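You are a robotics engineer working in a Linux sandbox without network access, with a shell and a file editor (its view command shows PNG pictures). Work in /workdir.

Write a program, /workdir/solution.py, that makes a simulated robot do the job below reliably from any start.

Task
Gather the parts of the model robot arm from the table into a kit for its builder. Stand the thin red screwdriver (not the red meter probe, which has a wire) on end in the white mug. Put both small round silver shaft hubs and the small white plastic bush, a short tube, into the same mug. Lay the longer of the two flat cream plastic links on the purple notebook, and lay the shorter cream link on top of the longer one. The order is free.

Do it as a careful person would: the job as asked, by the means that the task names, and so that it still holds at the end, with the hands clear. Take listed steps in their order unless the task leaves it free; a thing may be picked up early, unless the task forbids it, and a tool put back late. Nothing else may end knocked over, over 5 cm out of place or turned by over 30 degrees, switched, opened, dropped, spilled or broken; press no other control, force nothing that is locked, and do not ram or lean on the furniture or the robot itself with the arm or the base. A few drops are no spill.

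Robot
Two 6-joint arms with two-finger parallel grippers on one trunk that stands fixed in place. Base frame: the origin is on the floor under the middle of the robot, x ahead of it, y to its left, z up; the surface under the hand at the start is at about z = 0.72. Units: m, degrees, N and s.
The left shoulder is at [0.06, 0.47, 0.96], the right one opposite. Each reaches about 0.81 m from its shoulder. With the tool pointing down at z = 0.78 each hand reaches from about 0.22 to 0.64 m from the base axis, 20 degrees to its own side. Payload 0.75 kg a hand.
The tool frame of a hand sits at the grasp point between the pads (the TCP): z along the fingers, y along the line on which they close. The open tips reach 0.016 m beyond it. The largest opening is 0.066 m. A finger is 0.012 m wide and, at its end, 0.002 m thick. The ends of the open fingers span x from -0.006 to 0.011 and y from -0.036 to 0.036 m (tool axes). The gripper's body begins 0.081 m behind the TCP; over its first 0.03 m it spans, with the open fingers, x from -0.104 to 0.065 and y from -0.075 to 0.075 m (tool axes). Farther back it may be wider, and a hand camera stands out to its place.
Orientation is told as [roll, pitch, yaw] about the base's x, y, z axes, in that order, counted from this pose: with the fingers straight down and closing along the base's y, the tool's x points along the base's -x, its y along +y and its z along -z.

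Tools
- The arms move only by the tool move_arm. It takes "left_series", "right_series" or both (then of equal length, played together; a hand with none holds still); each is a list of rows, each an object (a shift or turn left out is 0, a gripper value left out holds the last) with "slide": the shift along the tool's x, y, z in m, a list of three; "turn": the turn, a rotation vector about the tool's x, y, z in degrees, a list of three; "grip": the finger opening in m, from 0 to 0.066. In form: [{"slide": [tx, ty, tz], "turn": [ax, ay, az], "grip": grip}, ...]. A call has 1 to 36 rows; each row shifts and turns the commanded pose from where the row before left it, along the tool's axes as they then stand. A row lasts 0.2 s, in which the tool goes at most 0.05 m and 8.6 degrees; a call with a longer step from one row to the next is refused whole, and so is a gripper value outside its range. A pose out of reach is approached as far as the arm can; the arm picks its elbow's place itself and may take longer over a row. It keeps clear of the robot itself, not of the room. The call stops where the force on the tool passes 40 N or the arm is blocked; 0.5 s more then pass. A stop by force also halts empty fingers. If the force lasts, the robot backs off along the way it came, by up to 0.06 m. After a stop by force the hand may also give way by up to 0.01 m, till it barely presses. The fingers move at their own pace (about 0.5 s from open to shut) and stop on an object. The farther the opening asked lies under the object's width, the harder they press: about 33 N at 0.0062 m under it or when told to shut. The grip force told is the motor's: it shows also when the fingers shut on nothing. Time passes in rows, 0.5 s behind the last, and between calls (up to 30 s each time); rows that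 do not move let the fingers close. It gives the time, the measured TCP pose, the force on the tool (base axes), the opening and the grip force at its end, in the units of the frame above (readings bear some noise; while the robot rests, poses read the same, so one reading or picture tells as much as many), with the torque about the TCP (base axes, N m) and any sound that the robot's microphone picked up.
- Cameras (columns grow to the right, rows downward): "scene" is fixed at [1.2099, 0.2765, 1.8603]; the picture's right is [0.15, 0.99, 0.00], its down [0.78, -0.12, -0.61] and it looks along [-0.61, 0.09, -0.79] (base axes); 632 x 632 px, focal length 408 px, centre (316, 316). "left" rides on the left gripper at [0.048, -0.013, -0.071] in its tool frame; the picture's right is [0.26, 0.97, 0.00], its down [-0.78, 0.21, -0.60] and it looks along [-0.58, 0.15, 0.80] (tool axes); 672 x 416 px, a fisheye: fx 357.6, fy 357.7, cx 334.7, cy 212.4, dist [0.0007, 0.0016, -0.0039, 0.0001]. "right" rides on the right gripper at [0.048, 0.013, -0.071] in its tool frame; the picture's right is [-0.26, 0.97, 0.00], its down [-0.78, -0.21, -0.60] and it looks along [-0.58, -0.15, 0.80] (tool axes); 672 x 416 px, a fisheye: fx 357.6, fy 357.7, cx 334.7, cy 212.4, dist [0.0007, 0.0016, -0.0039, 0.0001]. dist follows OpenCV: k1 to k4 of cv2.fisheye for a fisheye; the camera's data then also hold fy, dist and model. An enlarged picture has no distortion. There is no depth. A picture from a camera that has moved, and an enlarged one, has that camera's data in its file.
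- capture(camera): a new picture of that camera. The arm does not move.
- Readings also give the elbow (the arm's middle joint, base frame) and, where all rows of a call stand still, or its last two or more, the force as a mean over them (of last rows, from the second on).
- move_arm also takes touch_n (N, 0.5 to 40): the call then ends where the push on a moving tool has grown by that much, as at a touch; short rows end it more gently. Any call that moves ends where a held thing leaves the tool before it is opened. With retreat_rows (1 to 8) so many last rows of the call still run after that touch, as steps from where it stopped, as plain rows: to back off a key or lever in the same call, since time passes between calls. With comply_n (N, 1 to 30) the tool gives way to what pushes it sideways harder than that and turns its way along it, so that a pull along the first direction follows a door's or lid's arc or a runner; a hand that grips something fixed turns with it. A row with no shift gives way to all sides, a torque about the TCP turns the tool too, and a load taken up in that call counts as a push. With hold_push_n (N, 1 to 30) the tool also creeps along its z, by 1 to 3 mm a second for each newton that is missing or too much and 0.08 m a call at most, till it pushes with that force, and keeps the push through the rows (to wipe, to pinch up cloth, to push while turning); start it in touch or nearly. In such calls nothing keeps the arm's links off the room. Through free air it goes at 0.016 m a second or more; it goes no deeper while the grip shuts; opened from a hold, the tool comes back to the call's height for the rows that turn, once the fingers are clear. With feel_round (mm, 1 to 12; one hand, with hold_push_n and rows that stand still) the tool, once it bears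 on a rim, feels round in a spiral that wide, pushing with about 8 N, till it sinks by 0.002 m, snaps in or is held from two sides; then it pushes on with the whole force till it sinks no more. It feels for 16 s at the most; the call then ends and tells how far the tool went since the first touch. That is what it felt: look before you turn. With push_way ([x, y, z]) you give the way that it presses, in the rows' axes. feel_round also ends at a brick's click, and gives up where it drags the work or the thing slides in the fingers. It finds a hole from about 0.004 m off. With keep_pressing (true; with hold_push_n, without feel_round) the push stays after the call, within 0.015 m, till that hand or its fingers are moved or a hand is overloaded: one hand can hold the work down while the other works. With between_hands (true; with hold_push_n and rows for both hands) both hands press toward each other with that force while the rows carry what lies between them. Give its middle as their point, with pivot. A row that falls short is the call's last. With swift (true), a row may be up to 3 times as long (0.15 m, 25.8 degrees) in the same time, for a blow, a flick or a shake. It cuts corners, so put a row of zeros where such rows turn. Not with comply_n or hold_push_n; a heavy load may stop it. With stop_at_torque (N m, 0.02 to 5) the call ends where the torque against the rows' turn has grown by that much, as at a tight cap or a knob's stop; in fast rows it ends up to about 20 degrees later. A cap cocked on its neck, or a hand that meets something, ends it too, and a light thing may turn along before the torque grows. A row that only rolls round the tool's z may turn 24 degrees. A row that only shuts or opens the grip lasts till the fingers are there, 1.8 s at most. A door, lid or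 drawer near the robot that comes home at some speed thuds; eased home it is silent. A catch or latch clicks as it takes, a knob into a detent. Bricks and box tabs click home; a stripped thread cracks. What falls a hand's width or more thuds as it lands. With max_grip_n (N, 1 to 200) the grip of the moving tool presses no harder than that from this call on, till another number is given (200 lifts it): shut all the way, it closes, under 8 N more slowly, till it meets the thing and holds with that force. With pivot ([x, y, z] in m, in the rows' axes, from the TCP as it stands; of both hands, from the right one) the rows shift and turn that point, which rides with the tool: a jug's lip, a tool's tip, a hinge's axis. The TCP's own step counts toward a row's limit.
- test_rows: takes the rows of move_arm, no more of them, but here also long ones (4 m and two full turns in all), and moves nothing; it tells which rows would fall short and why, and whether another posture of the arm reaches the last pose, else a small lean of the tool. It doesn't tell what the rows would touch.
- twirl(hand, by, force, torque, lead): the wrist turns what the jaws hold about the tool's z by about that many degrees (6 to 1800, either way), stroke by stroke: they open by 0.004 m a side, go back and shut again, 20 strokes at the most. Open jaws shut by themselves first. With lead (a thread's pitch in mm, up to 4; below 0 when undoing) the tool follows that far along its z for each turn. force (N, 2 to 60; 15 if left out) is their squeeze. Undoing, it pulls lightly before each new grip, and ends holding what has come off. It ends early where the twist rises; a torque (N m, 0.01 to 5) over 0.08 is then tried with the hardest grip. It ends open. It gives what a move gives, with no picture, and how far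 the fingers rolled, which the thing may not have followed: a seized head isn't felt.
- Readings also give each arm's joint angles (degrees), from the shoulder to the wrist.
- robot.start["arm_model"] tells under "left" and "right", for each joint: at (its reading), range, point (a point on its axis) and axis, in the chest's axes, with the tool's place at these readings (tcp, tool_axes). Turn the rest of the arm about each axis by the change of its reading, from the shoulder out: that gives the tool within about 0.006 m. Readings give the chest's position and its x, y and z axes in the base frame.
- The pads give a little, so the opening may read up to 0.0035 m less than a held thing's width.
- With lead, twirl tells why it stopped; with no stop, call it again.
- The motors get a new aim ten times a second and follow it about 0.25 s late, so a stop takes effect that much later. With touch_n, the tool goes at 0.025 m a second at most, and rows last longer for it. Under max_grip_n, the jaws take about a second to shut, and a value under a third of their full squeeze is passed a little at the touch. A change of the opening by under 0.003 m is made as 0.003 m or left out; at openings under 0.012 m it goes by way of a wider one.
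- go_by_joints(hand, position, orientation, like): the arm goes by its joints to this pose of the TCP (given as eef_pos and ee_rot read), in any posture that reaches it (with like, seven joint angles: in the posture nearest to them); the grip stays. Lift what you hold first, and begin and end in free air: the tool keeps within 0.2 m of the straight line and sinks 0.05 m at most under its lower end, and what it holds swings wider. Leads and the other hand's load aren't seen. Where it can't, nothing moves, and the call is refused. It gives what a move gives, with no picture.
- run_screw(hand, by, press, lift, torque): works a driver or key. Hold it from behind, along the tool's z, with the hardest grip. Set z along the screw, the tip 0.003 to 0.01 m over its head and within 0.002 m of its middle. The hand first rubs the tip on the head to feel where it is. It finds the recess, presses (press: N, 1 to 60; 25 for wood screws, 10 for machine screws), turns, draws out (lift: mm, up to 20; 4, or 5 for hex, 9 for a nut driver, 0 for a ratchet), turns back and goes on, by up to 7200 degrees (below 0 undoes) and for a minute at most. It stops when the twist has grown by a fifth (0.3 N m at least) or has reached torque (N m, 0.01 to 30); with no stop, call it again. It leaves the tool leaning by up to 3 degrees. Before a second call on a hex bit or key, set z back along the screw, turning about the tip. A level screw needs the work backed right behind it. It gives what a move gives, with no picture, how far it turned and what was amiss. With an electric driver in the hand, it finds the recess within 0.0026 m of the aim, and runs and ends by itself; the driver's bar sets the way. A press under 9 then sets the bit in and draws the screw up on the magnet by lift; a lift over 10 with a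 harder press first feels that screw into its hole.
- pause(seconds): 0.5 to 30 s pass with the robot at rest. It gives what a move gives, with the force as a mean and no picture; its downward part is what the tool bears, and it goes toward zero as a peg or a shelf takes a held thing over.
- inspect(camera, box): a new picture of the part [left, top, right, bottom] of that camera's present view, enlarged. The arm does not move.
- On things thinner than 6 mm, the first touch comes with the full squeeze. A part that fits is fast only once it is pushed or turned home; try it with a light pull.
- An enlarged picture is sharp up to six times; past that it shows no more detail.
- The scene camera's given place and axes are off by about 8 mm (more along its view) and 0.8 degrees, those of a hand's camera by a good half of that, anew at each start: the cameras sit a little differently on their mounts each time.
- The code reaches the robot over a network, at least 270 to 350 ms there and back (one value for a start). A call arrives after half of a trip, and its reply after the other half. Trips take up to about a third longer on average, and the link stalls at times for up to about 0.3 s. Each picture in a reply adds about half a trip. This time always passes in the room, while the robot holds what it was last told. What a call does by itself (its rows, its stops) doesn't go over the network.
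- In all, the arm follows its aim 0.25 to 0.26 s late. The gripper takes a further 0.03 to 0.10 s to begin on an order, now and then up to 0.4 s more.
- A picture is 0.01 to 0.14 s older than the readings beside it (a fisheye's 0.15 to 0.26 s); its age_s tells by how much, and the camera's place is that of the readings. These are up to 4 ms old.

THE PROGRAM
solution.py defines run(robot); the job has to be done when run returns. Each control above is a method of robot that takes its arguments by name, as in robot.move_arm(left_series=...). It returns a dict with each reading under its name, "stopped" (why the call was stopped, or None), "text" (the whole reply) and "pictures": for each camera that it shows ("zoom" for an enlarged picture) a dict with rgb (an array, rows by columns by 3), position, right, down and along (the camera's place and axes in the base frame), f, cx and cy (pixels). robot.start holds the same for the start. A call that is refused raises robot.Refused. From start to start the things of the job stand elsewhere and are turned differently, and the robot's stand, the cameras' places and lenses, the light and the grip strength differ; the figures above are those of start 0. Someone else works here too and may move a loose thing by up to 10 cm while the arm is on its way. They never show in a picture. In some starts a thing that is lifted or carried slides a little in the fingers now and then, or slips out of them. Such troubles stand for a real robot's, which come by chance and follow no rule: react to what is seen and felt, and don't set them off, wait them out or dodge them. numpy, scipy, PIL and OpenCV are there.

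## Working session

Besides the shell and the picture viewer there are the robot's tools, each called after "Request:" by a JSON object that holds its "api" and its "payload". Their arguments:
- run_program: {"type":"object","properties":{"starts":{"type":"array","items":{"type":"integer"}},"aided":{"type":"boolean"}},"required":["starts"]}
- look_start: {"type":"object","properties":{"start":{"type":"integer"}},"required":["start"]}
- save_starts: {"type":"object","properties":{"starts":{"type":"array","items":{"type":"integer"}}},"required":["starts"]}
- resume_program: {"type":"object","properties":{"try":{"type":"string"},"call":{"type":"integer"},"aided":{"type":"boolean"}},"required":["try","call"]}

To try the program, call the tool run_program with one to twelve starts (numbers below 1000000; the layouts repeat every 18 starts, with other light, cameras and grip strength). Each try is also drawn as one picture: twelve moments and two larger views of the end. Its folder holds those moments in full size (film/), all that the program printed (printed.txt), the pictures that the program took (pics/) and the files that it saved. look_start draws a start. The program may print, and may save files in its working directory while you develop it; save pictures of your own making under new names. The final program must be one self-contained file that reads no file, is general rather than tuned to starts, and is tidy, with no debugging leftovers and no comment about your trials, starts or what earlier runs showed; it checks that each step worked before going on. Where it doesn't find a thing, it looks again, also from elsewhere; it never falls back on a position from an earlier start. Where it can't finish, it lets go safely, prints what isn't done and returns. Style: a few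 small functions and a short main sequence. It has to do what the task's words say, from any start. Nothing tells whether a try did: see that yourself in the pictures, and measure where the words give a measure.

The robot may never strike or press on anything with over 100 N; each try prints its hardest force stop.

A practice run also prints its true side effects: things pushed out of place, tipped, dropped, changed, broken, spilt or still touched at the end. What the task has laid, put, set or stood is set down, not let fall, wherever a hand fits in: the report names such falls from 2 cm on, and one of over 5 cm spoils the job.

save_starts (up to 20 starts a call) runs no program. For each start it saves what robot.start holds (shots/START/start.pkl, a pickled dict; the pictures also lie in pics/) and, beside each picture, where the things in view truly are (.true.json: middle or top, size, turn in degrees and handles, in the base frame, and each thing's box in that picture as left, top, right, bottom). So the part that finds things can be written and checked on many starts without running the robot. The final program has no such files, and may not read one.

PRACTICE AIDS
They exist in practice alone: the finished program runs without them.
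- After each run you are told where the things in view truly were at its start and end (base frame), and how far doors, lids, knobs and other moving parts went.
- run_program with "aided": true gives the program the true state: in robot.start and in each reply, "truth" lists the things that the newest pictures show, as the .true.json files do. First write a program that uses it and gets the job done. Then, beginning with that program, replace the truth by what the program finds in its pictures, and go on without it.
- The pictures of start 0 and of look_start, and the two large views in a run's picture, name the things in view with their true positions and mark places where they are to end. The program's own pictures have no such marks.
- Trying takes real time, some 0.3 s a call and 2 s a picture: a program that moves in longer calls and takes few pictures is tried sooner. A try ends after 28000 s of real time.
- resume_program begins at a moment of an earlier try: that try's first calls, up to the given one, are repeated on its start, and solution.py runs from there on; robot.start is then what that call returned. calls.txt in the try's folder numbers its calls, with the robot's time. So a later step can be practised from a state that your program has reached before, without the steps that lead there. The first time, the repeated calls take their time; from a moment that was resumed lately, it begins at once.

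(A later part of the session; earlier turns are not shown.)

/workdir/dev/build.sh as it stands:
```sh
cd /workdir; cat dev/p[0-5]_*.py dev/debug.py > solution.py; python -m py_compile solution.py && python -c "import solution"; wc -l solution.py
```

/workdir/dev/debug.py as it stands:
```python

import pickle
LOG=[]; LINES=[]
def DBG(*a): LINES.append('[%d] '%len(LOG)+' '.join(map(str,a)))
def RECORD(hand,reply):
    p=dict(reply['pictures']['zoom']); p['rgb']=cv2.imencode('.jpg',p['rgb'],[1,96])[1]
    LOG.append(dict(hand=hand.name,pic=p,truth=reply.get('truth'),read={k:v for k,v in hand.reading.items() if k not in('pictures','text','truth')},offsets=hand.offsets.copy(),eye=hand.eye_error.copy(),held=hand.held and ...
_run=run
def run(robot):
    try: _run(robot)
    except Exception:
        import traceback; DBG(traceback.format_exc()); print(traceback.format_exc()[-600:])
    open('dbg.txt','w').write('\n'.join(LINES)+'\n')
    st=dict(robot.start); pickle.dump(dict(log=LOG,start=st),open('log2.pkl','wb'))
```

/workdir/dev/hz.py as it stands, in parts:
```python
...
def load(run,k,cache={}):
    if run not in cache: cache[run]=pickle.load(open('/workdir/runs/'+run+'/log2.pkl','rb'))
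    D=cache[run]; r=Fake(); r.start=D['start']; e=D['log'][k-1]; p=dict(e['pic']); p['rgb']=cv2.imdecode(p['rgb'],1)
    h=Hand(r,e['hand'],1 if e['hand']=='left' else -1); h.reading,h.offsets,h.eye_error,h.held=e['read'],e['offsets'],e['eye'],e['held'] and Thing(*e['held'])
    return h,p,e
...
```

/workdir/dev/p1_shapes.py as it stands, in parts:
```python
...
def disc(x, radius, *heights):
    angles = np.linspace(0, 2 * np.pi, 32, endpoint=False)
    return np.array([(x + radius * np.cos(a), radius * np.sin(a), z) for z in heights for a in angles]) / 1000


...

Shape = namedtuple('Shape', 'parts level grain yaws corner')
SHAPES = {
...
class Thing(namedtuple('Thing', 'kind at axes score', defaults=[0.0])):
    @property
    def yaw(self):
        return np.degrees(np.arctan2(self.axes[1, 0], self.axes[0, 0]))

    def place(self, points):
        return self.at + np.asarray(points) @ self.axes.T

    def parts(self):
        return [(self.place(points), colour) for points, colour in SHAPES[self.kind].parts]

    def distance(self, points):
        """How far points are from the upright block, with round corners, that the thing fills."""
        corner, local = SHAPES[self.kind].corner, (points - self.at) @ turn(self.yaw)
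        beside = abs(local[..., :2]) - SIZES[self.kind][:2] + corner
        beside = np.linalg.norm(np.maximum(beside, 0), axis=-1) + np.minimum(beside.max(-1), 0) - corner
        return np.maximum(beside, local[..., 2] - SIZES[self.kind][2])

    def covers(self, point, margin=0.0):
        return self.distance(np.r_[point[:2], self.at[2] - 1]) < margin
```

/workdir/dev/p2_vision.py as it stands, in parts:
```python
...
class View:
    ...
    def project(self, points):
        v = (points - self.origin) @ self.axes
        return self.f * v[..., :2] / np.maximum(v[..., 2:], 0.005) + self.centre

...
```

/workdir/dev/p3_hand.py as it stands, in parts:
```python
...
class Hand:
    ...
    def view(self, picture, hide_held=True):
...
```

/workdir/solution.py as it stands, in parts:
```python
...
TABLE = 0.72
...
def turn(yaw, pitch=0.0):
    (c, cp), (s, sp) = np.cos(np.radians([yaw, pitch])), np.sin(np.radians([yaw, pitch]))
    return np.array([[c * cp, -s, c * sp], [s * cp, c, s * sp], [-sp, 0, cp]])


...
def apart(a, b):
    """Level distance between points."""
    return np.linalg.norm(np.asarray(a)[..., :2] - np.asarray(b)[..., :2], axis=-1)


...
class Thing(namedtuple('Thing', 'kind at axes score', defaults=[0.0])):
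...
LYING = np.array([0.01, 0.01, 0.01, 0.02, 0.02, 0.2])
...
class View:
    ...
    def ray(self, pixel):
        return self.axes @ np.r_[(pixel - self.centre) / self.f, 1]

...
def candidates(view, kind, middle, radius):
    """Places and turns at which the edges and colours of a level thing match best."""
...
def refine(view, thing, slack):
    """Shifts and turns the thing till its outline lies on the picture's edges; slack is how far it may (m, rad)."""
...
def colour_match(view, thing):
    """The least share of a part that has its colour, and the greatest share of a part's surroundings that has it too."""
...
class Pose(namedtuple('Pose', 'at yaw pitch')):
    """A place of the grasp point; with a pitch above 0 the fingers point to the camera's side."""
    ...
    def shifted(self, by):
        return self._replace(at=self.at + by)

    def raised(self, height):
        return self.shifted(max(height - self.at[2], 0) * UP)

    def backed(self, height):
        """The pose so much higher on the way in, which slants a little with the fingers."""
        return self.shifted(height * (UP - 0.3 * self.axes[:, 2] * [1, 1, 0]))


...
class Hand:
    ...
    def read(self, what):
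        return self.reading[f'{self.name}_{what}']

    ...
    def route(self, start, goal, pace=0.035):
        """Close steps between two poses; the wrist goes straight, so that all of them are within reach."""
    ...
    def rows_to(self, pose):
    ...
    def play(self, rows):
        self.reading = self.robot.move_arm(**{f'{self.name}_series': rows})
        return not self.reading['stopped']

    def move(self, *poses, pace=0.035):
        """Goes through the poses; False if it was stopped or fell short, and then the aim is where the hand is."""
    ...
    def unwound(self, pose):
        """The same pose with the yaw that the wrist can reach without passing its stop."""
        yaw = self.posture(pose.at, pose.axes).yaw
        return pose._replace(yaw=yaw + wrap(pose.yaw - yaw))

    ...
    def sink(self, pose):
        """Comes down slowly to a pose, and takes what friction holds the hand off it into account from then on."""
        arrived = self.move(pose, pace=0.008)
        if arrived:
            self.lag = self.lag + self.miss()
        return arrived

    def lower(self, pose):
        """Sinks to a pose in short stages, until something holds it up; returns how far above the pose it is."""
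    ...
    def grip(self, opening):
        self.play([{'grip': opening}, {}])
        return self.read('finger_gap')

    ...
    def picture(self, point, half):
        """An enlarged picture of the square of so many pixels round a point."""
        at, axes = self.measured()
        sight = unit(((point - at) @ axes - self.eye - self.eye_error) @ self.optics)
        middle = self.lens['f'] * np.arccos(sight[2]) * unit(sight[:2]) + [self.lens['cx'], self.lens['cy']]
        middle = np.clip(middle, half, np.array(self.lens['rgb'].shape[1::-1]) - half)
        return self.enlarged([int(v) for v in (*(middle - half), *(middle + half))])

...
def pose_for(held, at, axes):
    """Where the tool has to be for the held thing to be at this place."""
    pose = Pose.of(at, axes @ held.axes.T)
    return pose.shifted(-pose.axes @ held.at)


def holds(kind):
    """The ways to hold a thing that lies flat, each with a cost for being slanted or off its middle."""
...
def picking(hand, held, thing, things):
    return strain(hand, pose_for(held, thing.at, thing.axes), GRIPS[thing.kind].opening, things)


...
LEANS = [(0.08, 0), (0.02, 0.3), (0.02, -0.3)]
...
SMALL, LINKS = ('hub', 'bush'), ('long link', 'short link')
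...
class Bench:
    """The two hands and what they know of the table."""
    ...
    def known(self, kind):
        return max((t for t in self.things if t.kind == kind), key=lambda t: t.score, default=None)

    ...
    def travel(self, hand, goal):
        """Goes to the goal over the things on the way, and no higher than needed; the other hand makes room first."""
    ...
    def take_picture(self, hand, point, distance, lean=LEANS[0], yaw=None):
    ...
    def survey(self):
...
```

```bash
cd /workdir; cat dev/hz.py dev/tr.py dev/an.sh dev/pics.py; ls runs; nproc; free -g | head -2; python - <<'E'
import pickle
L=pickle.load(open('runs/011_start23/log2.pkl','rb'))
print(len(L['log']))
for t in L['log'][23]['truth']: print(t)
E
```

```text
import sys,pickle,cv2,numpy as np
sys.path.insert(0,'/workdir'); from solution import *
class Fake: pass
def load(run,k,cache={}):
    if run not in cache: cache[run]=pickle.load(open('/workdir/runs/'+run+'/log2.pkl','rb'))
    D=cache[run]; r=Fake(); r.start=D['start']; e=D['log'][k-1]; p=dict(e['pic']); p['rgb']=cv2.imdecode(p['rgb'],1)
    h=Hand(r,e['hand'],1 if e['hand']=='left' else -1); h.reading,h.offsets,h.eye_error,h.held=e['read'],e['offsets'],e['eye'],e['held'] and Thing(*e['held'])
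    return h,p,e
if __name__=='__main__':
    ims=[]
    for a in sys.argv[1:]:
        run,k=a.split(':'); h,p,e=load(run,int(k)); v=h.view(p); im=p['rgb'][...,::-1].copy()
        t=Thing(h.held.kind,v.tool[0]+v.tool[1]@h.held.at,v.tool[1]@h.held.axes)
        q=v.project(rim(t,v.project)[0]); c=v.project(t.place([-.03,0,.005])).astype(int)
        for u in q: cv2.circle(im,tuple(np.round(u).astype(int)),1,(0,255,0),-1)
        W=im.shape[0]; x0=np.clip(c[0]-W//7,0,W); im=cv2.resize(im[:int(W*.7),x0:x0+2*W//7],(260,640),interpolation=cv2.INTER_AREA); ims.append(im); print(W)
    cv2.imwrite('/workdir/dev/m0.png',np.hstack(ims))
import sys,pickle,numpy as np
D=pickle.load(open(sys.argv[1]+'/log2.pkl','rb')); last={}
N=['shaft hub','nylon bush','mug','notebook','long link','short link','insulated screwdriver']
for k,e in enumerate(D['log']):
    for t in e['truth'] or []:
        if t['name'] in N:
            v=(*t['centre'],t['yaw'],t['tilt']); S=last.setdefault(t['name'],[])
            if not any(np.abs(np.subtract(v,s)/[.0015,.0015,.0015,1.5,1.5]).max()<1 for s in S):
                S.append(v)
                if k>=12: print(k+1,t['name'],v,t['foot_top_z'])
for d in "$@"; do echo "== $d $(tail -1 $d/printed.txt | cut -c1-60) searches $(grep -c '] search' $d/dbg.txt)"; grep "DOUBT\|MISSED\|SLIPPED\|STOP\|Error\|place screw\|balance.* -\?[0-9]\.[0-9 ]*\]$\|\] red" $d/dbg.txt | cut -c1-150 | grep -v "place screw.*miss \[[^]]* -\?[0-3]\.[0-9 ]*\]" ; done
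import sys,pickle,cv2,numpy as np
sys.path.insert(0,'/workdir'); from solution import *
class Fake: pass
run,cols,w=sys.argv[1],int(sys.argv[2]),int(sys.argv[3]); D=pickle.load(open(run+'/log2.pkl','rb')); ims=[]
r=Fake(); r.start=D['start']
for k in map(int,sys.argv[4:]):
    e=D['log'][k-1 if k>0 else k]; p=dict(e['pic']); p['rgb']=cv2.imdecode(p['rgb'],1)
    h=Hand(r,e['hand'],1 if e['hand']=='left' else -1); h.reading,h.offsets,h.eye_error,h.held=e['read'],e['offsets'],e['eye'],e['held'] and Thing(*e['held'])
    v=h.view(p); im=p['rgb'][...,::-1].copy()
    cv2.drawContours(im,cv2.findContours(v.clear.astype(np.uint8),cv2.RETR_LIST,cv2.CHAIN_APPROX_NONE)[0],-1,(255,128,0),1)
    if h.held:
        t=Thing(h.held.kind,v.tool[0]+v.tool[1]@h.held.at,v.tool[1]@h.held.axes)
        for q in v.project(rim(t,v.project)[0]): cv2.circle(im,tuple(np.round(q).astype(int)),2,(0,255,0),-1)
    im=cv2.resize(im,(w,w),interpolation=cv2.INTER_AREA); cv2.putText(im,str(k),(3,14),0,.5,(0,255,255),1); ims.append(im)
ims+=[ims[0]*0]*(-len(ims)%cols)
cv2.imwrite('/workdir/dev/m0.png',np.vstack([np.hstack(ims[i:i+cols]) for i in range(0,len(ims),cols)]))
002_start16
003_start16
004_start16
005_start18
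005_start22
005_start26
005_start32
006_start22
007_start19
007_start20
007_start21
007_start23
007_start24
007_start25
008_start18
009_start19
009_start21
009_start24
009_start25
010_start19
010_start21
010_start24
010_start25
011_start20
011_start22
011_start23
011_start25
011_start26
011_start27
011_start28
011_start29
2
               total        used        free      shared  buff/cache   available
Mem:               3           0           3           0           0           3
128
{'name': 'insulated screwdriver', 'centre': [0.467, 0.317, 0.726], 'size': [0.011, 0.145, 0.013], 'yaw': 18.0, 'tilt': 0, 'foot_top_z': [0.72, 0.733]}
{'name': 'mug', 'centre': [0.432, -0.341, 0.767], 'size': [0.116, 0.078, 0.095], 'yaw': 96.0, 'tilt': 0, 'foot_top_z': [0.72, 0.815], 'handles': [[0.426, -0.288, 0.775]]}
{'name': 'motor stand', 'centre': [0.797, 0.854, 0.799], 'size': [0.203, 0.077, 0.159], 'yaw': -98.0, 'tilt': 0, 'foot_top_z': [0.72, 0.879]}
{'name': 'shaft hub', 'centre': [0.415, -0.306, 0.73], 'size': [0.02, 0.02, 0.012], 'yaw': -61.0, 'tilt': 90, 'foot_top_z': [0.716, 0.744]}
{'name': 'shaft hub', 'centre': [0.438, -0.357, 0.733], 'size': [0.02, 0.02, 0.012], 'yaw': 86.0, 'tilt': 0, 'foot_top_z': [0.727, 0.739]}
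{'name': 'nylon bush', 'centre': [0.312, -0.269, 0.73], 'size': [0.026, 0.02, 0.02], 'yaw': 163.0, 'tilt': 0, 'foot_top_z': [0.72, 0.74]}
{'name': 'long link', 'centre': [0.34, 0.209, 0.728], 'size': [0.145, 0.044, 0.017], 'yaw': -168.0, 'tilt': 0, 'foot_top_z': [0.72, 0.737]}
{'name': 'notebook', 'centre': [0.468, -0.088, 0.726], 'size': [0.155, 0.21, 0.013], 'yaw': -97.0, 'tilt': 0, 'foot_top_z': [0.72, 0.733]}
{'name': 'short link', 'centre': [0.388, 0.078, 0.728], 'size': [0.11, 0.044, 0.017], 'yaw': -26.0, 'tilt': 0, 'foot_top_z': [0.72, 0.737]}
{'name': 'wiring sheet', 'centre': [0.6, -0.38, 0.72], 'corners': [[0.681, -0.281, 0.72], [0.533, -0.27, 0.72], [0.519, -0.48, 0.721], [0.666, -0.49, 0.721]], 'top_z': 0.721, 'own_corners': [[0.533, -0.27, 0.72], [0.519, -0.48, 0.721], [0.666, -0.49, 0.721], [0.681, -0.281, 0.72]], 'lies_open': 1.0}
{'name': 'spray button', 'centre': [0.74, -0.23, 0.844], 'handles': [[0.74, -0.23, 0.851]], 'moves': 'slides', 'axis': [0.0, 0.0, -1.0], 'now': -0.0, 'shut_open': [0.0, 0.006]}
{'name': 'rechargeable cell', 'centre': [0.719, -0.328, 0.727], 'size': [0.014, 0.05, 0.014], 'yaw': -102.0, 'tilt': 27, 'foot_top_z': [0.717, 0.737]}
{'name': 'rechargeable cell', 'centre': [0.72, -0.277, 0.727], 'size': [0.014, 0.05, 0.014], 'yaw': -82.0, 'tilt': 27, 'foot_top_z': [0.717, 0.737]}
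{'name': 'alcohol sprayer', 'centre': [0.74, -0.23, 0.776], 'size': [0.042, 0.042, 0.112], 'yaw': -90.0, 'tilt': 0, 'foot_top_z': [0.72, 0.832]}
{'name': 'test probe', 'centre': [0.554, 0.64, 0.726], 'size': [0.111, 0.014, 0.014], 'yaw': -90.0, 'tilt': 8, 'foot_top_z': [0.717, 0.736]}
```

```bash
cd /workdir; mkdir -p dev/old2; cp dev/p[0-5]_*.py dev/old2/; cat > dev/tail_drop.py <<'E'

def _run(robot):
    bench = Bench(robot); bench.survey()
    rng = np.random.default_rng(int(abs(robot.start['left_eef_pos'][0])*1e4))
    hand = bench.hands[0]
    name = {'hub': 'shaft hub', 'bush': 'nylon bush'}
    home = {k: bench.known(k).at.copy() for k in name}
    bench.things = [t for t in bench.things if t.kind not in SMALL]
    def where(kind, near):
        tr = robot.capture(camera='scene')['truth']
        c = [t for t in tr if t['name'] == name[kind]]
        return min(c, key=lambda t: apart(t['centre'], near), default=None)
    for kind in ('hub', 'bush'):
        at = home[kind]
        for n in range(11 if kind == 'hub' else 7):
            t = where(kind, at)
            if t is None or t['centre'][2] < 0.7: DBG('LOST'); break
            at = np.array(t['centre']); floor = TABLE + (0.013 if at[2] > 0.736 else 0)
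            thing = Thing(kind, np.r_[at[:2], floor], turn(t['yaw']))
            cost, held, hand = min(((c + picking(H, h, thing, bench.things), h, H) for c, h in bench.holds[kind] for H in bench.hands), key=lambda o: o[0])
            if cost > 50: DBG('UNREACH', t); break
            pose = pose_for(held, thing.at, thing.axes)
            if n:
                bench.take_picture(hand, at, 0.36); bench.take_picture(hand, at, 0.25); bench.take_picture(hand, at, 0.25, LEANS[1 + n % 2])
            hand.grip(0.045); bench.travel(hand, pose.backed(0.065)); hand.sink(pose.backed(0.04))
            hand.picture(at, 110)
            DBG('state', kind, t['centre'], t['yaw'], t['tilt'])
            hand.lower(pose); gap = hand.grip(0)
            DBG('gap', gap)
            hand.move(hand.aim.backed(0.04), pace=0.02)
            d = turn(rng.uniform(0, 360))[:, 0] * 0.05
            top = Pose(np.r_[home[kind][:2], TABLE + rng.uniform(0.08, 0.15)], hand.aim.yaw, rng.choice([0, 0, 10, 20, -15]))
            hand.move(hand.aim.raised(TABLE + 0.15), top.shifted(-d).raised(TABLE + 0.15), top.shifted(-d))
            goal = top.shifted(d)
            rows = [r for s in hand.route(hand.aim, goal, rng.choice([0.035, 0.02])) for r in hand.rows_to(s)]
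            hand.aim = hand.unwound(goal); rows[0]['grip'] = 0.05
            hand.play(rows); robot.pause(seconds=2)
            at = home[kind]
            DBG('dropped from', np.round(top.at, 3), top.pitch)
E
cat dev/p[0-5]_*.py dev/debug.py dev/tail_drop.py > solution.py; python -c "import solution"
```

```text
(no output)
```

Request:
{"api": "run_program", "payload": {"starts": [20,23,27], "aided": true}}

```text
start 20: the program ran to its end; ended at 393 s after 171 calls; force stops 0; side effects: nylon bush on the floor; hub on the floor; hub on the floor; hub was dropped, not set down; hub was dropped, not set down; picture: runs/012_start20/film.png
truly, at the start (base frame, m): insulated screwdriver middle [0.398, 0.385, 0.726], turned 162.0 degrees; mug middle [0.357, -0.332, 0.767], turned -100.0 degrees; motor stand middle [0.847, 0.854, 0.799], turned -98.0 degrees; shaft hub middle [0.355, -0.188, 0.726], turned 161.0 degrees; shaft hub middle [0.356, -0.034, 0.726], turned 33.0 degrees; nylon bush middle [0.448, -0.12, 0.73], turned 60.0 degrees; long link middle [0.375, 0.163, 0.728], turned 40.0 degrees; notebook middle [0.561, -0.104, 0.729], turned 5.0 degrees; short link middle [0.509, 0.135, 0.728], turned -62.0 degrees; circuit board middle [0.62, 0.11, 0.726], turned -85.0 degrees
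truly, at the end (base frame, m): insulated screwdriver middle [0.398, 0.385, 0.726], turned 162.0 degrees; mug middle [0.357, -0.332, 0.767], turned -100.0 degrees; motor stand middle [0.847, 0.854, 0.799], turned -98.0 degrees; shaft hub middle [0.052, -0.266, 0.008], turned -78.0 degrees; shaft hub middle [0.298, -0.181, 0.01], turned -52.0 degrees; nylon bush middle [0.368, -0.405, 0.01], turned 30.0 degrees; long link middle [0.375, 0.163, 0.728], turned 40.0 degrees; notebook middle [0.561, -0.104, 0.729], turned 5.0 degrees; short link middle [0.509, 0.135, 0.728], turned -62.0 degrees; iron cord middle [0.733, -0.111, 0.726]; wiring sheet middle [0.65, -0.38, 0.72], its own corners [[0.583, -0.27, 0.72], [0.569, -0.48, 0.721], [0.716, -0.49, 0.721], [0.731, -0.281, 0.72]], 100% lying open; circuit board middle [0.62, 0.11, 0.726], turned -85.0 degrees; spray button middle [0.79, -0.23, 0.844], slid to -0.0 (shut 0.0, open 0.006); alcohol sprayer middle [0.79, -0.23, 0.776], turned -90.0 degrees; rechargeable cell middle [0.77, -0.277, 0.727], turned -82.0 degrees; rechargeable cell middle [0.769, -0.328, 0.727], turned -102.0 degrees
truly, parts that move: spray button slides from 0 (shut) to 6 (open) mm: -0 at the start, -0 to -0 on the way, -0 at the end

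start 23: the program ran to its end; ended at 505 s after 244 calls; force stops 0; side effects: nylon bush on the floor; picture: runs/012_start23/film.png
truly, at the start (base frame, m): insulated screwdriver middle [0.467, 0.317, 0.726], turned 18.0 degrees; mug middle [0.432, -0.341, 0.767], turned 96.0 degrees; motor stand middle [0.797, 0.854, 0.799], turned -98.0 degrees; shaft hub middle [0.3, 0.047, 0.726], turned 6.0 degrees; shaft hub middle [0.424, -0.208, 0.726], turned 84.0 degrees; nylon bush middle [0.312, -0.269, 0.73], turned 163.0 degrees; long link middle [0.34, 0.209, 0.728], turned -168.0 degrees; notebook middle [0.468, -0.088, 0.726], turned -97.0 degrees; short link middle [0.388, 0.078, 0.728], turned -26.0 degrees; circuit board middle [0.57, 0.11, 0.726], turned -85.0 degrees; iron cord middle [0.682, -0.109, 0.726]; spray button middle [0.74, -0.23, 0.844], slid to -0.0 (shut 0.0, open 0.006)
truly, at the end (base frame, m): insulated screwdriver middle [0.467, 0.317, 0.726], turned 18.0 degrees; mug middle [0.425, -0.345, 0.767], turned 106.0 degrees; motor stand middle [0.797, 0.854, 0.799], turned -98.0 degrees; shaft hub middle [0.3, 0.047, 0.726], turned 6.0 degrees; shaft hub middle [0.396, -0.164, 0.73], turned -16.0 degrees; nylon bush middle [0.051, -0.299, 0.011], turned -164.0 degrees; long link middle [0.34, 0.209, 0.728], turned -168.0 degrees; notebook middle [0.479, -0.088, 0.726], turned -97.0 degrees; short link middle [0.388, 0.078, 0.728], turned -26.0 degrees; wiring sheet middle [0.6, -0.38, 0.72], its own corners [[0.533, -0.27, 0.72], [0.519, -0.48, 0.721], [0.666, -0.49, 0.721], [0.681, -0.281, 0.72]], 100% lying open; iron cord middle [0.685, -0.106, 0.726]
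truly, parts that move: spray button slides from 0 (shut) to 6 (open) mm: -0 at the start, -0 to -0 on the way, -0 at the end; space bar slides from 0 (shut) to 2 (open) mm: -0 at the start, -0 to -0 on the way, -0 at the end; enter key slides from 0 (shut) to 2 (open) mm: -0 at the start, -0 to -0 on the way, -0 at the end; sprung minus contact slides from 0 (shut) to 4 (open) mm: -0 at the start, -0 to -0 on the way, -0 at the end

start 27: the program ran to its end; ended at 727 s after 363 calls; force stops 0; side effects: none; picture: runs/012_start27/film.png
truly, at the start (base frame, m): insulated screwdriver middle [0.319, 0.355, 0.726], turned 110.0 degrees; mug middle [0.348, -0.382, 0.767], turned 46.0 degrees; motor stand middle [0.797, 0.904, 0.799], turned -98.0 degrees; shaft hub middle [0.302, -0.03, 0.726], turned -120.0 degrees; shaft hub middle [0.356, -0.016, 0.726], turned -75.0 degrees; nylon bush middle [0.472, -0.173, 0.73], turned -154.0 degrees; long link middle [0.34, 0.205, 0.728], turned -167.0 degrees; notebook middle [0.495, -0.062, 0.729], turned 87.0 degrees; short link middle [0.358, 0.091, 0.728], turned 153.0 degrees; circuit board middle [0.57, 0.16, 0.726], turned -85.0 degrees; wiring sheet middle [0.6, -0.33, 0.72], its own corners [[0.533, -0.22, 0.72], [0.519, -0.43, 0.721], [0.666, -0.44, 0.721], [0.681, -0.231, 0.72]], 100% lying open; spray button middle [0.74, -0.18, 0.844], slid to -0.0 (shut 0.0, open 0.006)
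truly, at the end (base frame, m): insulated screwdriver middle [0.319, 0.355, 0.726], turned 110.0 degrees; mug middle [0.348, -0.382, 0.767], turned 46.0 degrees; motor stand middle [0.797, 0.904, 0.799], turned -98.0 degrees; shaft hub middle [0.335, 0.069, 0.726], turned -104.0 degrees; shaft hub middle [0.4, -0.044, 0.739], turned -89.0 degrees; nylon bush middle [0.449, -0.214, 0.731], turned -129.0 degrees; long link middle [0.34, 0.205, 0.728], turned -167.0 degrees; notebook middle [0.494, -0.064, 0.729], turned 89.0 degrees; short link middle [0.358, 0.091, 0.728], turned 153.0 degrees; iron cord middle [0.681, -0.059, 0.726]; wiring sheet middle [0.597, -0.326, 0.72], its own corners [[0.528, -0.218, 0.72], [0.518, -0.428, 0.721], [0.666, -0.435, 0.721], [0.676, -0.225, 0.72]], 100% lying open; spray button middle [0.74, -0.18, 0.844], slid to -0.0 (shut 0.0, open 0.006); alcohol sprayer middle [0.74, -0.18, 0.776], turned -90.0 degrees; rechargeable cell middle [0.72, -0.227, 0.727], turned -82.0 degrees; rechargeable cell middle [0.719, -0.278, 0.727], turned -102.0 degrees; circuit board middle [0.57, 0.16, 0.726], turned -85.0 degrees
truly, parts that move: spray button slides from 0 (shut) to 6 (open) mm: -0 at the start, -0 to -0 on the way, -0 at the end; space bar slides from 0 (shut) to 2 (open) mm: -0 at the start, -0 to -0 on the way, -0 at the end; enter key slides from 0 (shut) to 2 (open) mm: -0 at the start, -0 to -0 on the way, -0 at the end
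```

```bash
cd /workdir; for s in 20 23 27; do echo == $s; grep -v "confirm\|stage\|known\|eye" runs/012_start$s/dbg.txt | cut -c1-120 | paste - - - | cut -c1-200; done
```

```text
== 20
[13] state hub [0.355, -0.188, 0.726] 161.0 0	[13] gap 0.0087	[13] dropped from [ 0.35  -0.188  0.808] 20
[17] state hub [0.361, -0.138, 0.73] -169.0 90	[17] gap 0.0113	[17] dropped from [ 0.35  -0.188  0.817] 0
[21] state hub [0.397, -0.161, 0.73] -168.0 90	[21] gap 0.0115	[21] dropped from [ 0.35  -0.188  0.831] 0
[25] state hub [0.375, -0.151, 0.73] -168.0 90	[25] gap 0.0113	[25] dropped from [ 0.35  -0.188  0.82 ] 0
[29] state hub [0.356, -0.034, 0.726] 33.0 0	[29] gap 0.0184	[29] STOP left None [ 24.5 106.3  57.6 105.5   8.   -0.7] [63.2, 67.1, 0.0, 16.8, 5.2, 83.6, 153.9]
[29] dropped from [ 0.35  -0.188  0.802] 20	[29] STOP left None [-52.8  23.4 107.4  76.6  20.6  -3.6] [12.5, -28.7, 0.0, 102.3, -4.9, 108.8, 8.9]	[33] state hub [0.329, -0.087, 0.726] -18.0 180
[33] gap 0.0	[33] dropped from [ 0.35  -0.188  0.858] 0	[33] LOST
[34] state bush [0.448, -0.12, 0.73] 60.0 0	[34] gap 0.0189	[34] dropped from [ 0.443 -0.121  0.831] 0
[38] state bush [0.433, -0.107, 0.731] 91.0 14	[38] gap 0.0193	[38] dropped from [ 0.443 -0.121  0.865] 10
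[38] LOST		
== 23
[13] state hub [0.424, -0.208, 0.726] 84.0 0	[13] gap 0.0183	[13] dropped from [ 0.425 -0.21   0.839] 10
[17] state hub [0.359, -0.211, 0.726] 84.0 0	[17] gap 0.0181	[17] dropped from [ 0.425 -0.21   0.863] -15
[21] state hub [0.373, -0.189, 0.728] -142.0 140	[21] gap 0.0186	[21] dropped from [ 0.425 -0.21   0.827] -15
[25] state hub [0.417, -0.315, 0.726] 102.0 0	[25] gap 0.0181	[25] dropped from [ 0.425 -0.21   0.805] 10
[29] state hub [0.396, -0.178, 0.726] 102.0 0	[29] gap 0.0185	[29] dropped from [ 0.425 -0.21   0.831] 0
[33] state hub [0.388, -0.183, 0.726] 104.0 0	[33] gap 0.0184	[33] dropped from [ 0.425 -0.21   0.869] 0
[37] state hub [0.395, -0.274, 0.726] 86.0 0	[37] gap 0.0185	[37] dropped from [ 0.425 -0.21   0.848] 0
[41] state hub [0.46, -0.241, 0.726] 85.0 0	[41] gap 0.0183	[41] dropped from [ 0.425 -0.21   0.847] 0
[45] state hub [0.38, -0.189, 0.726] 43.0 0	[45] gap 0.0185	[45] dropped from [ 0.425 -0.21   0.861] 20
[49] state hub [0.47, -0.234, 0.73] -17.0 90	[49] gap 0.0185	[49] dropped from [ 0.425 -0.21   0.863] -15
[53] state hub [0.409, -0.166, 0.73] -14.0 90	[53] gap 0.0	[53] dropped from [ 0.425 -0.21   0.864] -15
[54] state bush [0.312, -0.269, 0.73] 163.0 0	[54] gap 0.0199	[54] dropped from [ 0.313 -0.272  0.834] 20
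[54] LOST		
== 27
[13] state hub [0.356, -0.016, 0.726] -75.0 0	[13] gap 0.0184	[13] dropped from [ 0.36  -0.016  0.867] 10
[17] state hub [0.353, -0.053, 0.728] -108.0 140	[17] gap 0.0173	[17] dropped from [ 0.36  -0.016  0.819] 10
[21] state hub [0.302, -0.03, 0.726] -120.0 0	[21] gap 0.0184	[21] dropped from [ 0.36  -0.016  0.801] -15
[25] state hub [0.323, -0.033, 0.73] 179.0 90	[25] gap 0.0186	[25] dropped from [ 0.36  -0.016  0.802] 0
[29] state hub [0.315, -0.055, 0.726] -112.0 0	[29] gap 0.0184	[29] dropped from [ 0.36  -0.016  0.803] 10
[33] state hub [0.334, 0.032, 0.726] -113.0 0	[33] gap 0.0181	[33] dropped from [ 0.36  -0.016  0.821] -15
[37] state hub [0.296, -0.043, 0.726] 72.0 180	[37] gap 0.0181	[37] dropped from [ 0.36  -0.016  0.867] 0
[41] state hub [0.434, 0.032, 0.726] -83.0 0	[41] gap 0.0181	[41] dropped from [ 0.36  -0.016  0.825] -15
[45] state hub [0.416, -0.013, 0.74] -84.0 1	[45] gap 0.0181	[45] dropped from [ 0.36  -0.016  0.856] 10
[45] STOP right None [  6.4 -51.2 -24.7 -18.4  18.3 -12.1] [48.5, 21.4, 0.0, 78.9, 12.0, 68.9, 128.2]	[49] state hub [0.33, -0.007, 0.726] -85.0 0	[49] gap 0.0181
[49] dropped from [ 0.36  -0.016  0.843] 20	[53] state hub [0.4, -0.007, 0.739] -85.0 1	[53] gap 0.0181
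[53] dropped from [ 0.36  -0.016  0.86 ] 0	[54] state bush [0.472, -0.173, 0.73] -154.0 0	[54] gap 0.0197
[54] dropped from [ 0.474 -0.173  0.827] 10	[58] state bush [0.513, -0.167, 0.731] -154.0 2	[58] gap 0.0197
[58] dropped from [ 0.474 -0.173  0.802] 0	[62] state bush [0.542, -0.255, 0.731] -112.0 0	[62] gap 0.0197
[62] dropped from [ 0.474 -0.173  0.86 ] 10	[66] state bush [0.485, -0.223, 0.731] -112.0 2	[66] gap 0.0197
[66] dropped from [ 0.474 -0.173  0.8  ] 10	[70] state bush [0.458, -0.217, 0.731] -112.0 0	[70] gap 0.0197
[70] dropped from [ 0.474 -0.173  0.824] 20	[74] state bush [0.509, -0.187, 0.731] -110.0 0	[74] gap 0.0197
[74] dropped from [ 0.474 -0.173  0.853] 0	[78] state bush [0.518, -0.262, 0.731] -129.0 63	[78] gap 0.0197
[78] dropped from [ 0.474 -0.173  0.808] 10		
```

```bash
cd /workdir; grep -H -B3 SLIPPED runs/0{07,08,09,10,11}*/dbg.txt | grep -v "stage\|^--" | cut -c6-200; sed -n 60,75p runs/011_start23/calls.txt | cut -c1-200
```

```text
010_start25/dbg.txt-[75] pick long link yaw 124 pitch 30 miss [-0.5  1.5 -0.4]
010_start25/dbg.txt-[75] STOP left stopped in row 24 (left hand): the held thing left the tool; the comma [   54.3   -29.8    43.  -1036.6  -185.2  1994. ] [50.4, 42.5, 0.0, 68.5, -14.3, 55.7, 33
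010_start25/dbg.txt:[75] SLIPPED long link [0.458 0.051 0.845]
010_start25/dbg.txt-[97] pick short link yaw -152 pitch 40 miss [-0.9 -1.5  3.5]
010_start25/dbg.txt-[97] STOP right stopped in row 23 (right hand): the held thing left the tool; the comm [ 4.9600e+01 -1.3400e+01 -1.4000e+00 -4.3630e+02 -1.5884e+03  2.1594e+03] [55.2, 50.9, 0
010_start25/dbg.txt:[97] SLIPPED short link [0.43  0.063 0.803]
011_start22/dbg.txt-[43] pick short link yaw 66 pitch 30 miss [ 0.3  1.1 -0.9]
011_start22/dbg.txt-[43] STOP left stopped in row 10 (left hand): the held thing left the tool; the comma [ 0.6  3.5 -3.7  6.2  1.7 -4.7] [47.9, 50.3, 0.0, 59.5, 16.4, 40.7, 153.8]
011_start22/dbg.txt:[43] SLIPPED short link [ 0.462 -0.037  0.83 ]
011_start22/dbg.txt-[49] pick short link yaw 103 pitch 30 miss [ 0.6  0.6 -2.1]
011_start22/dbg.txt-[49] STOP left stopped in row 3 (left hand): the held thing left the tool; the comman [ -5.4  -0.  -22.6  17.2  19.3  -7.7] [39.6, 47.5, 0.0, 78.2, 34.9, 33.4, 119.4]
011_start22/dbg.txt:[49] SLIPPED short link [0.462 0.046 0.768]
011_start23/dbg.txt-[20] pick hub yaw -88 pitch 10 miss [-1.3 -0.1  0.5]
011_start23/dbg.txt-[20] STOP right stopped in row 14 (right hand): the held thing left the tool; the comm [-10.9  33.1 -14.2  26.3  12.4   4.5] [20.2, 16.0, 0.0, 107.6, 2.2, 55.9, 108.5]
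011_start23/dbg.txt:[20] SLIPPED hub [ 0.423 -0.33   0.866]
011_start27/dbg.txt-[44] pick screwdriver yaw -92 pitch 40 miss [1.2 1.7 1. ]
011_start27/dbg.txt-[44] STOP right stopped in row 3 (right hand): the held thing left the tool; the comma [  0.8   1.4 -21.2  -8.9   8.7  -2.5] [52.6, 40.7, 0.0, 102.8, 78.5, 23.4, 68.5]
011_start27/dbg.txt:[44] SLIPPED screwdriver [ 0.324 -0.016  0.754]
011_start28/dbg.txt-[30] pick long link yaw 30 pitch 30 miss [ 1.9  0.4 -0.9]
011_start28/dbg.txt-[30] STOP left stopped in row 5 (left hand): the held thing left the tool; the comman [ -118.1   219.7   -13.3    70.1    36.6 -1232.4] [21.1, 34.6, 0.0, 95.5, 25.8, 66.7, 52.
011_start28/dbg.txt:[30] SLIPPED long link [0.405 0.251 0.803]
60 159.1 s move_arm
61 160.6 s move_arm
62 164.7 s move_arm
63 165.9 s move_arm
64 168.5 s move_arm
65 170.8 s move_arm
66 171.2 s inspect
67 176.8 s move_arm
68 177.2 s inspect
69 179.6 s move_arm
70 179.9 s inspect
71 183.2 s move_arm
72 183.6 s inspect
73 186.8 s move_arm
74 187.2 s inspect
75 189.9 s move_armgrep: runs/007*/dbg.txt: No such file or directory
```

```bash
cd /workdir; cat > dev/crop.py <<'E'
import sys; sys.path.insert(0,'/workdir/dev')
from hz import *
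NAME={'hub':'shaft hub','bush':'nylon bush'}
def crop(run,k,at,half=0.03,W=150):
    h,p,e=load(run,k); v=h.view(p); c=v.project(np.array(at)); r=half*v.f/np.linalg.norm(at-v.origin)
    s=W/(2*r); M=np.array([[s,0,W/2-s*c[0]],[0,s,W/2-s*c[1]]])
    return cv2.warpAffine(p['rgb'][...,::-1],M,(W,W),flags=cv2.INTER_CUBIC)
def states(run):
    out=[]
    for l in open('/workdir/runs/'+run+'/dbg.txt'):
        if '] state' in l:
            k=int(l[1:l.index(']')]); w=l.replace('[',' ').replace(']',' ').replace(',',' ').split()
            out.append((k,w[2],np.array(list(map(float,w[3:6]))),float(w[7])))
    return out
if __name__=='__main__':
    cols=[]
    for run in sys.argv[1:]:
        for k,kind,at,tilt in states(run):
            if kind=='hub' and tilt>5 or kind=='bush' and tilt in (63,14):
                im=np.vstack([crop(run,j,at) for j in range(k-3,k+1)]); cv2.putText(im,'%d %d'%(k,tilt),(3,14),0,.5,(0,255,255),1); cols.append(im)
    cv2.imwrite('/workdir/dev/m0.png',np.hstack(cols))
E
python dev/crop.py 012_start20 012_start23 012_start27
```

```text
(no output)
```

View /workdir/dev/m0.png

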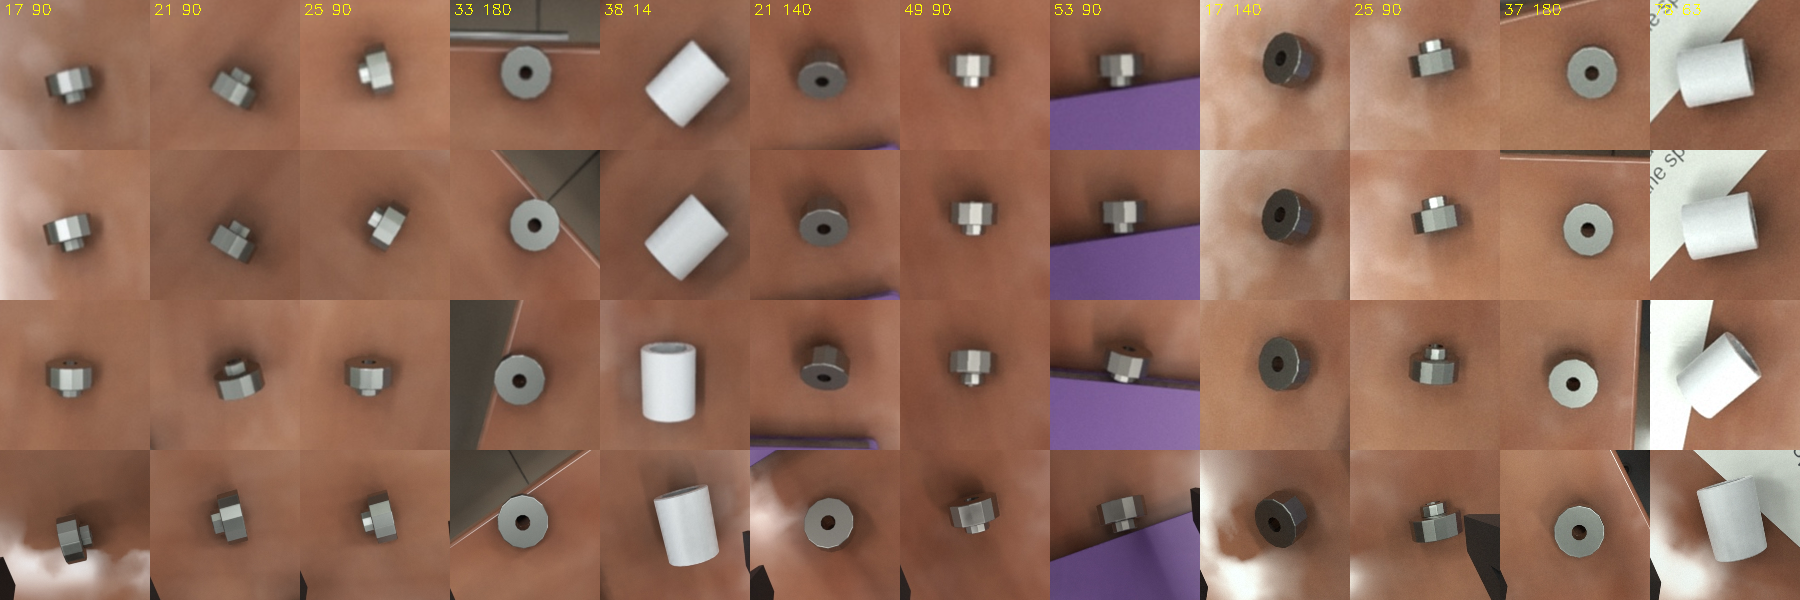

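```bash
cd /workdir; python - <<'E'
import re
p='dev/p1_shapes.py'; s=open(p).read()
s=s.replace('''Shape = namedtuple(''','''def tipped(angle, *parts):
    """The parts of a thing that has fallen over by this angle."""
    body = parts[0][0] @ turn(0, angle).T
    return [(points @ turn(0, angle).T - [body[:, 0].mean(), 0, body[:, 2].min()], colour) for points, colour in parts]


Shape = namedtuple(''')
s=s.replace('''}
SIZES =''','''    'hub, on edge': Shape(tipped(90, (disc(0, 9.7, 0, 8), 'pale'), (disc(0, 4.2, 8, 12), None)), 0.010, 0.001, range(0, 360, 15), 0),
    'hub, aslant': Shape(tipped(140, (disc(0, 9.7, 0, 8), 'pale'), (disc(0, 2.8, 0), 'hole')), 0.010, 0.001, range(0, 360, 20), 0.01),
    'bush, on end': Shape([(disc(0, 10.5, 26), 'pale'), (disc(0, 8, 26), 'hole')], 0.026, 0.001, [0], 0.01),
}
SIZES =''')
s=s.replace('''    @property
    def yaw(self):''','''    @property
    def name(self):
        return self.kind.split(',')[0]

    @property
    def yaw(self):''')
open(p,'w').write(s)
E
sh dev/build.sh
cat > dev/reg.py <<'E'
# offline regression: recognise on logged pictures, compare with truth
import sys; sys.path.insert(0,'/workdir/dev')
from hz import *
import solution as S
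N={'shaft hub':'hub','nylon bush':'bush','mug':'mug','notebook':'notebook','long link':'long link','short link':'short link','insulated screwdriver':'screwdriver'}
def pictures(run):
    load(run,1); D=load.__defaults__[0][run]
    for k in range(1,len(D['log'])+1):
        h,p,e=load(run,k)
        if k<=12: h.offsets=next((x['offsets'] for x in D['log'][12:] if x['hand']==e['hand']),h.offsets)
        yield k,h,p,e
    load.__defaults__[0].clear()
def fits(view,kinds,middle,radius):
    for kind in kinds:
        for guess in candidates(view, kind, middle, radius):
            thing, edges, seen = refine(view, guess, LYING)
            inside, around = colour_match(view, thing)
            yield thing,guess.score,edges,seen,inside,around
if __name__=='__main__':
    kinds=sys.argv[1].split('+'); out=[]
    for run in sys.argv[3:]:
        for k,h,p,e in pictures(run):
            if h.held or e['truth'] is None: continue
            view=h.view(p); ray=view.ray(np.array(view.clear.shape)/2); middle=view.origin+ray*(TABLE-view.origin[2])/min(ray[2],-.3); d=np.linalg.norm(middle-view.origin)
            if d<0.2: continue
            for t,g,ed,seen,ins,ar in fits(view,kinds,middle,0.55*d):
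                near=min(e['truth'],key=lambda u:apart(u['centre'],t.at),default=None)
                out.append(dict(run=run,k=k,kind=t.kind,at=t.at,g=g,e=ed,seen=seen,ins=ins,ar=ar,d=d,near=near and near['name'],dist=near and apart(near['centre'],t.at),tilt=near and near.get('tilt'),tz=near and near['centre'][2]))
    pickle.dump(out,open(sys.argv[2],'wb'))
E
export OMP_NUM_THREADS=1 OPENBLAS_NUM_THREADS=1
(time python dev/reg.py "hub+hub, on edge+hub, aslant+bush+bush, on end" dev/r1.pkl 012_start20 012_start23 012_start27) 2>&1 | tail -3 &
python dev/reg.py "hub+hub, on edge+hub, aslant+bush+bush, on end" dev/r2.pkl 011_start23 011_start29 011_start22 011_start25 ; wait
```

```text
1035 solution.py
real	4m6.817s
user	4m1.984s
sys	0m2.758s
```

```bash
cd /workdir; ls -la dev/r1.pkl dev/r2.pkl; cat > dev/regs.py <<'E'
import sys,pickle,numpy as np,collections
R=sum((pickle.load(open(f,'rb')) for f in sys.argv[1:]),[])
def score(r): return (r['e']+min(r['g']/max(r['seen'],.5)/1.4,1))/2*r['ins']*(1-r['ar']/2)
def state(r):
    if r['dist'] is None or r['dist']>0.025: return 'other'
    if r['near']=='shaft hub': return 'hub %s'%({0:'up',2:'edge',3:'aslant',4:'down'}.get(round(r['tilt']/45),'?'))+(' inmug' if 0.729<r['tz']<0.737 and r['tilt']<20 else '')
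    return r['near']
G=collections.defaultdict(list)
for r in R:
    if r['seen']>.6 and r['e']>.55 and -.04<r['at'][2]-.72<.05: G[r['kind'],state(r)].append(score(r))
for k in sorted(G):
    v=np.array(G[k])
    if v.max()>.5: print(k,len(v),'>.68:',(v>.68).sum(),np.round(np.percentile(v,[10,50,90,100]),2))
E
python dev/regs.py dev/r1.pkl dev/r2.pkl
```

```text
-rw-r--r-- 1 agent agent  670618 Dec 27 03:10 dev/r1.pkl
-rw-r--r-- 1 agent agent 1198746 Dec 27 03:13 dev/r2.pkl
('bush', 'circuit board') 9 >.68: 0 [0.33 0.46 0.52 0.53]
('bush', 'hub edge') 6 >.68: 0 [0.49 0.51 0.56 0.57]
('bush', 'nylon bush') 113 >.68: 83 [0.41 0.97 1.   1.  ]
('bush', 'other') 397 >.68: 4 [0.3  0.38 0.5  0.73]
('bush, on end', 'hub up') 17 >.68: 13 [0.49 0.75 0.8  0.81]
('bush, on end', 'nylon bush') 2 >.68: 0 [0.37 0.49 0.61 0.64]
('bush, on end', 'other') 9 >.68: 0 [0.27 0.37 0.43 0.5 ]
('hub', 'hub aslant') 6 >.68: 0 [0.29 0.42 0.65 0.68]
('hub', 'hub down') 6 >.68: 6 [0.8  0.86 0.97 1.  ]
('hub', 'hub up') 146 >.68: 107 [0.49 0.87 1.   1.  ]
('hub', 'other') 81 >.68: 1 [0.26 0.33 0.42 0.78]
('hub, aslant', 'hub aslant') 9 >.68: 3 [0.41 0.62 0.81 0.83]
('hub, aslant', 'hub down') 5 >.68: 4 [0.68 0.76 0.77 0.79]
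('hub, aslant', 'hub up') 124 >.68: 91 [0.42 0.77 0.92 0.97]
('hub, aslant', 'nylon bush') 3 >.68: 0 [0.31 0.36 0.55 0.59]
('hub, aslant', 'other') 166 >.68: 1 [0.27 0.41 0.5  0.88]
('hub, on edge', 'hub aslant') 2 >.68: 0 [0.55 0.57 0.58 0.59]
('hub, on edge', 'hub edge') 18 >.68: 3 [0.43 0.64 0.68 0.74]
('hub, on edge', 'hub up') 17 >.68: 1 [0.45 0.59 0.67 0.73]
('hub, on edge', 'nylon bush') 38 >.68: 1 [0.45 0.48 0.54 0.68]
('hub, on edge', 'other') 286 >.68: 0 [0.29 0.4  0.48 0.62]
```

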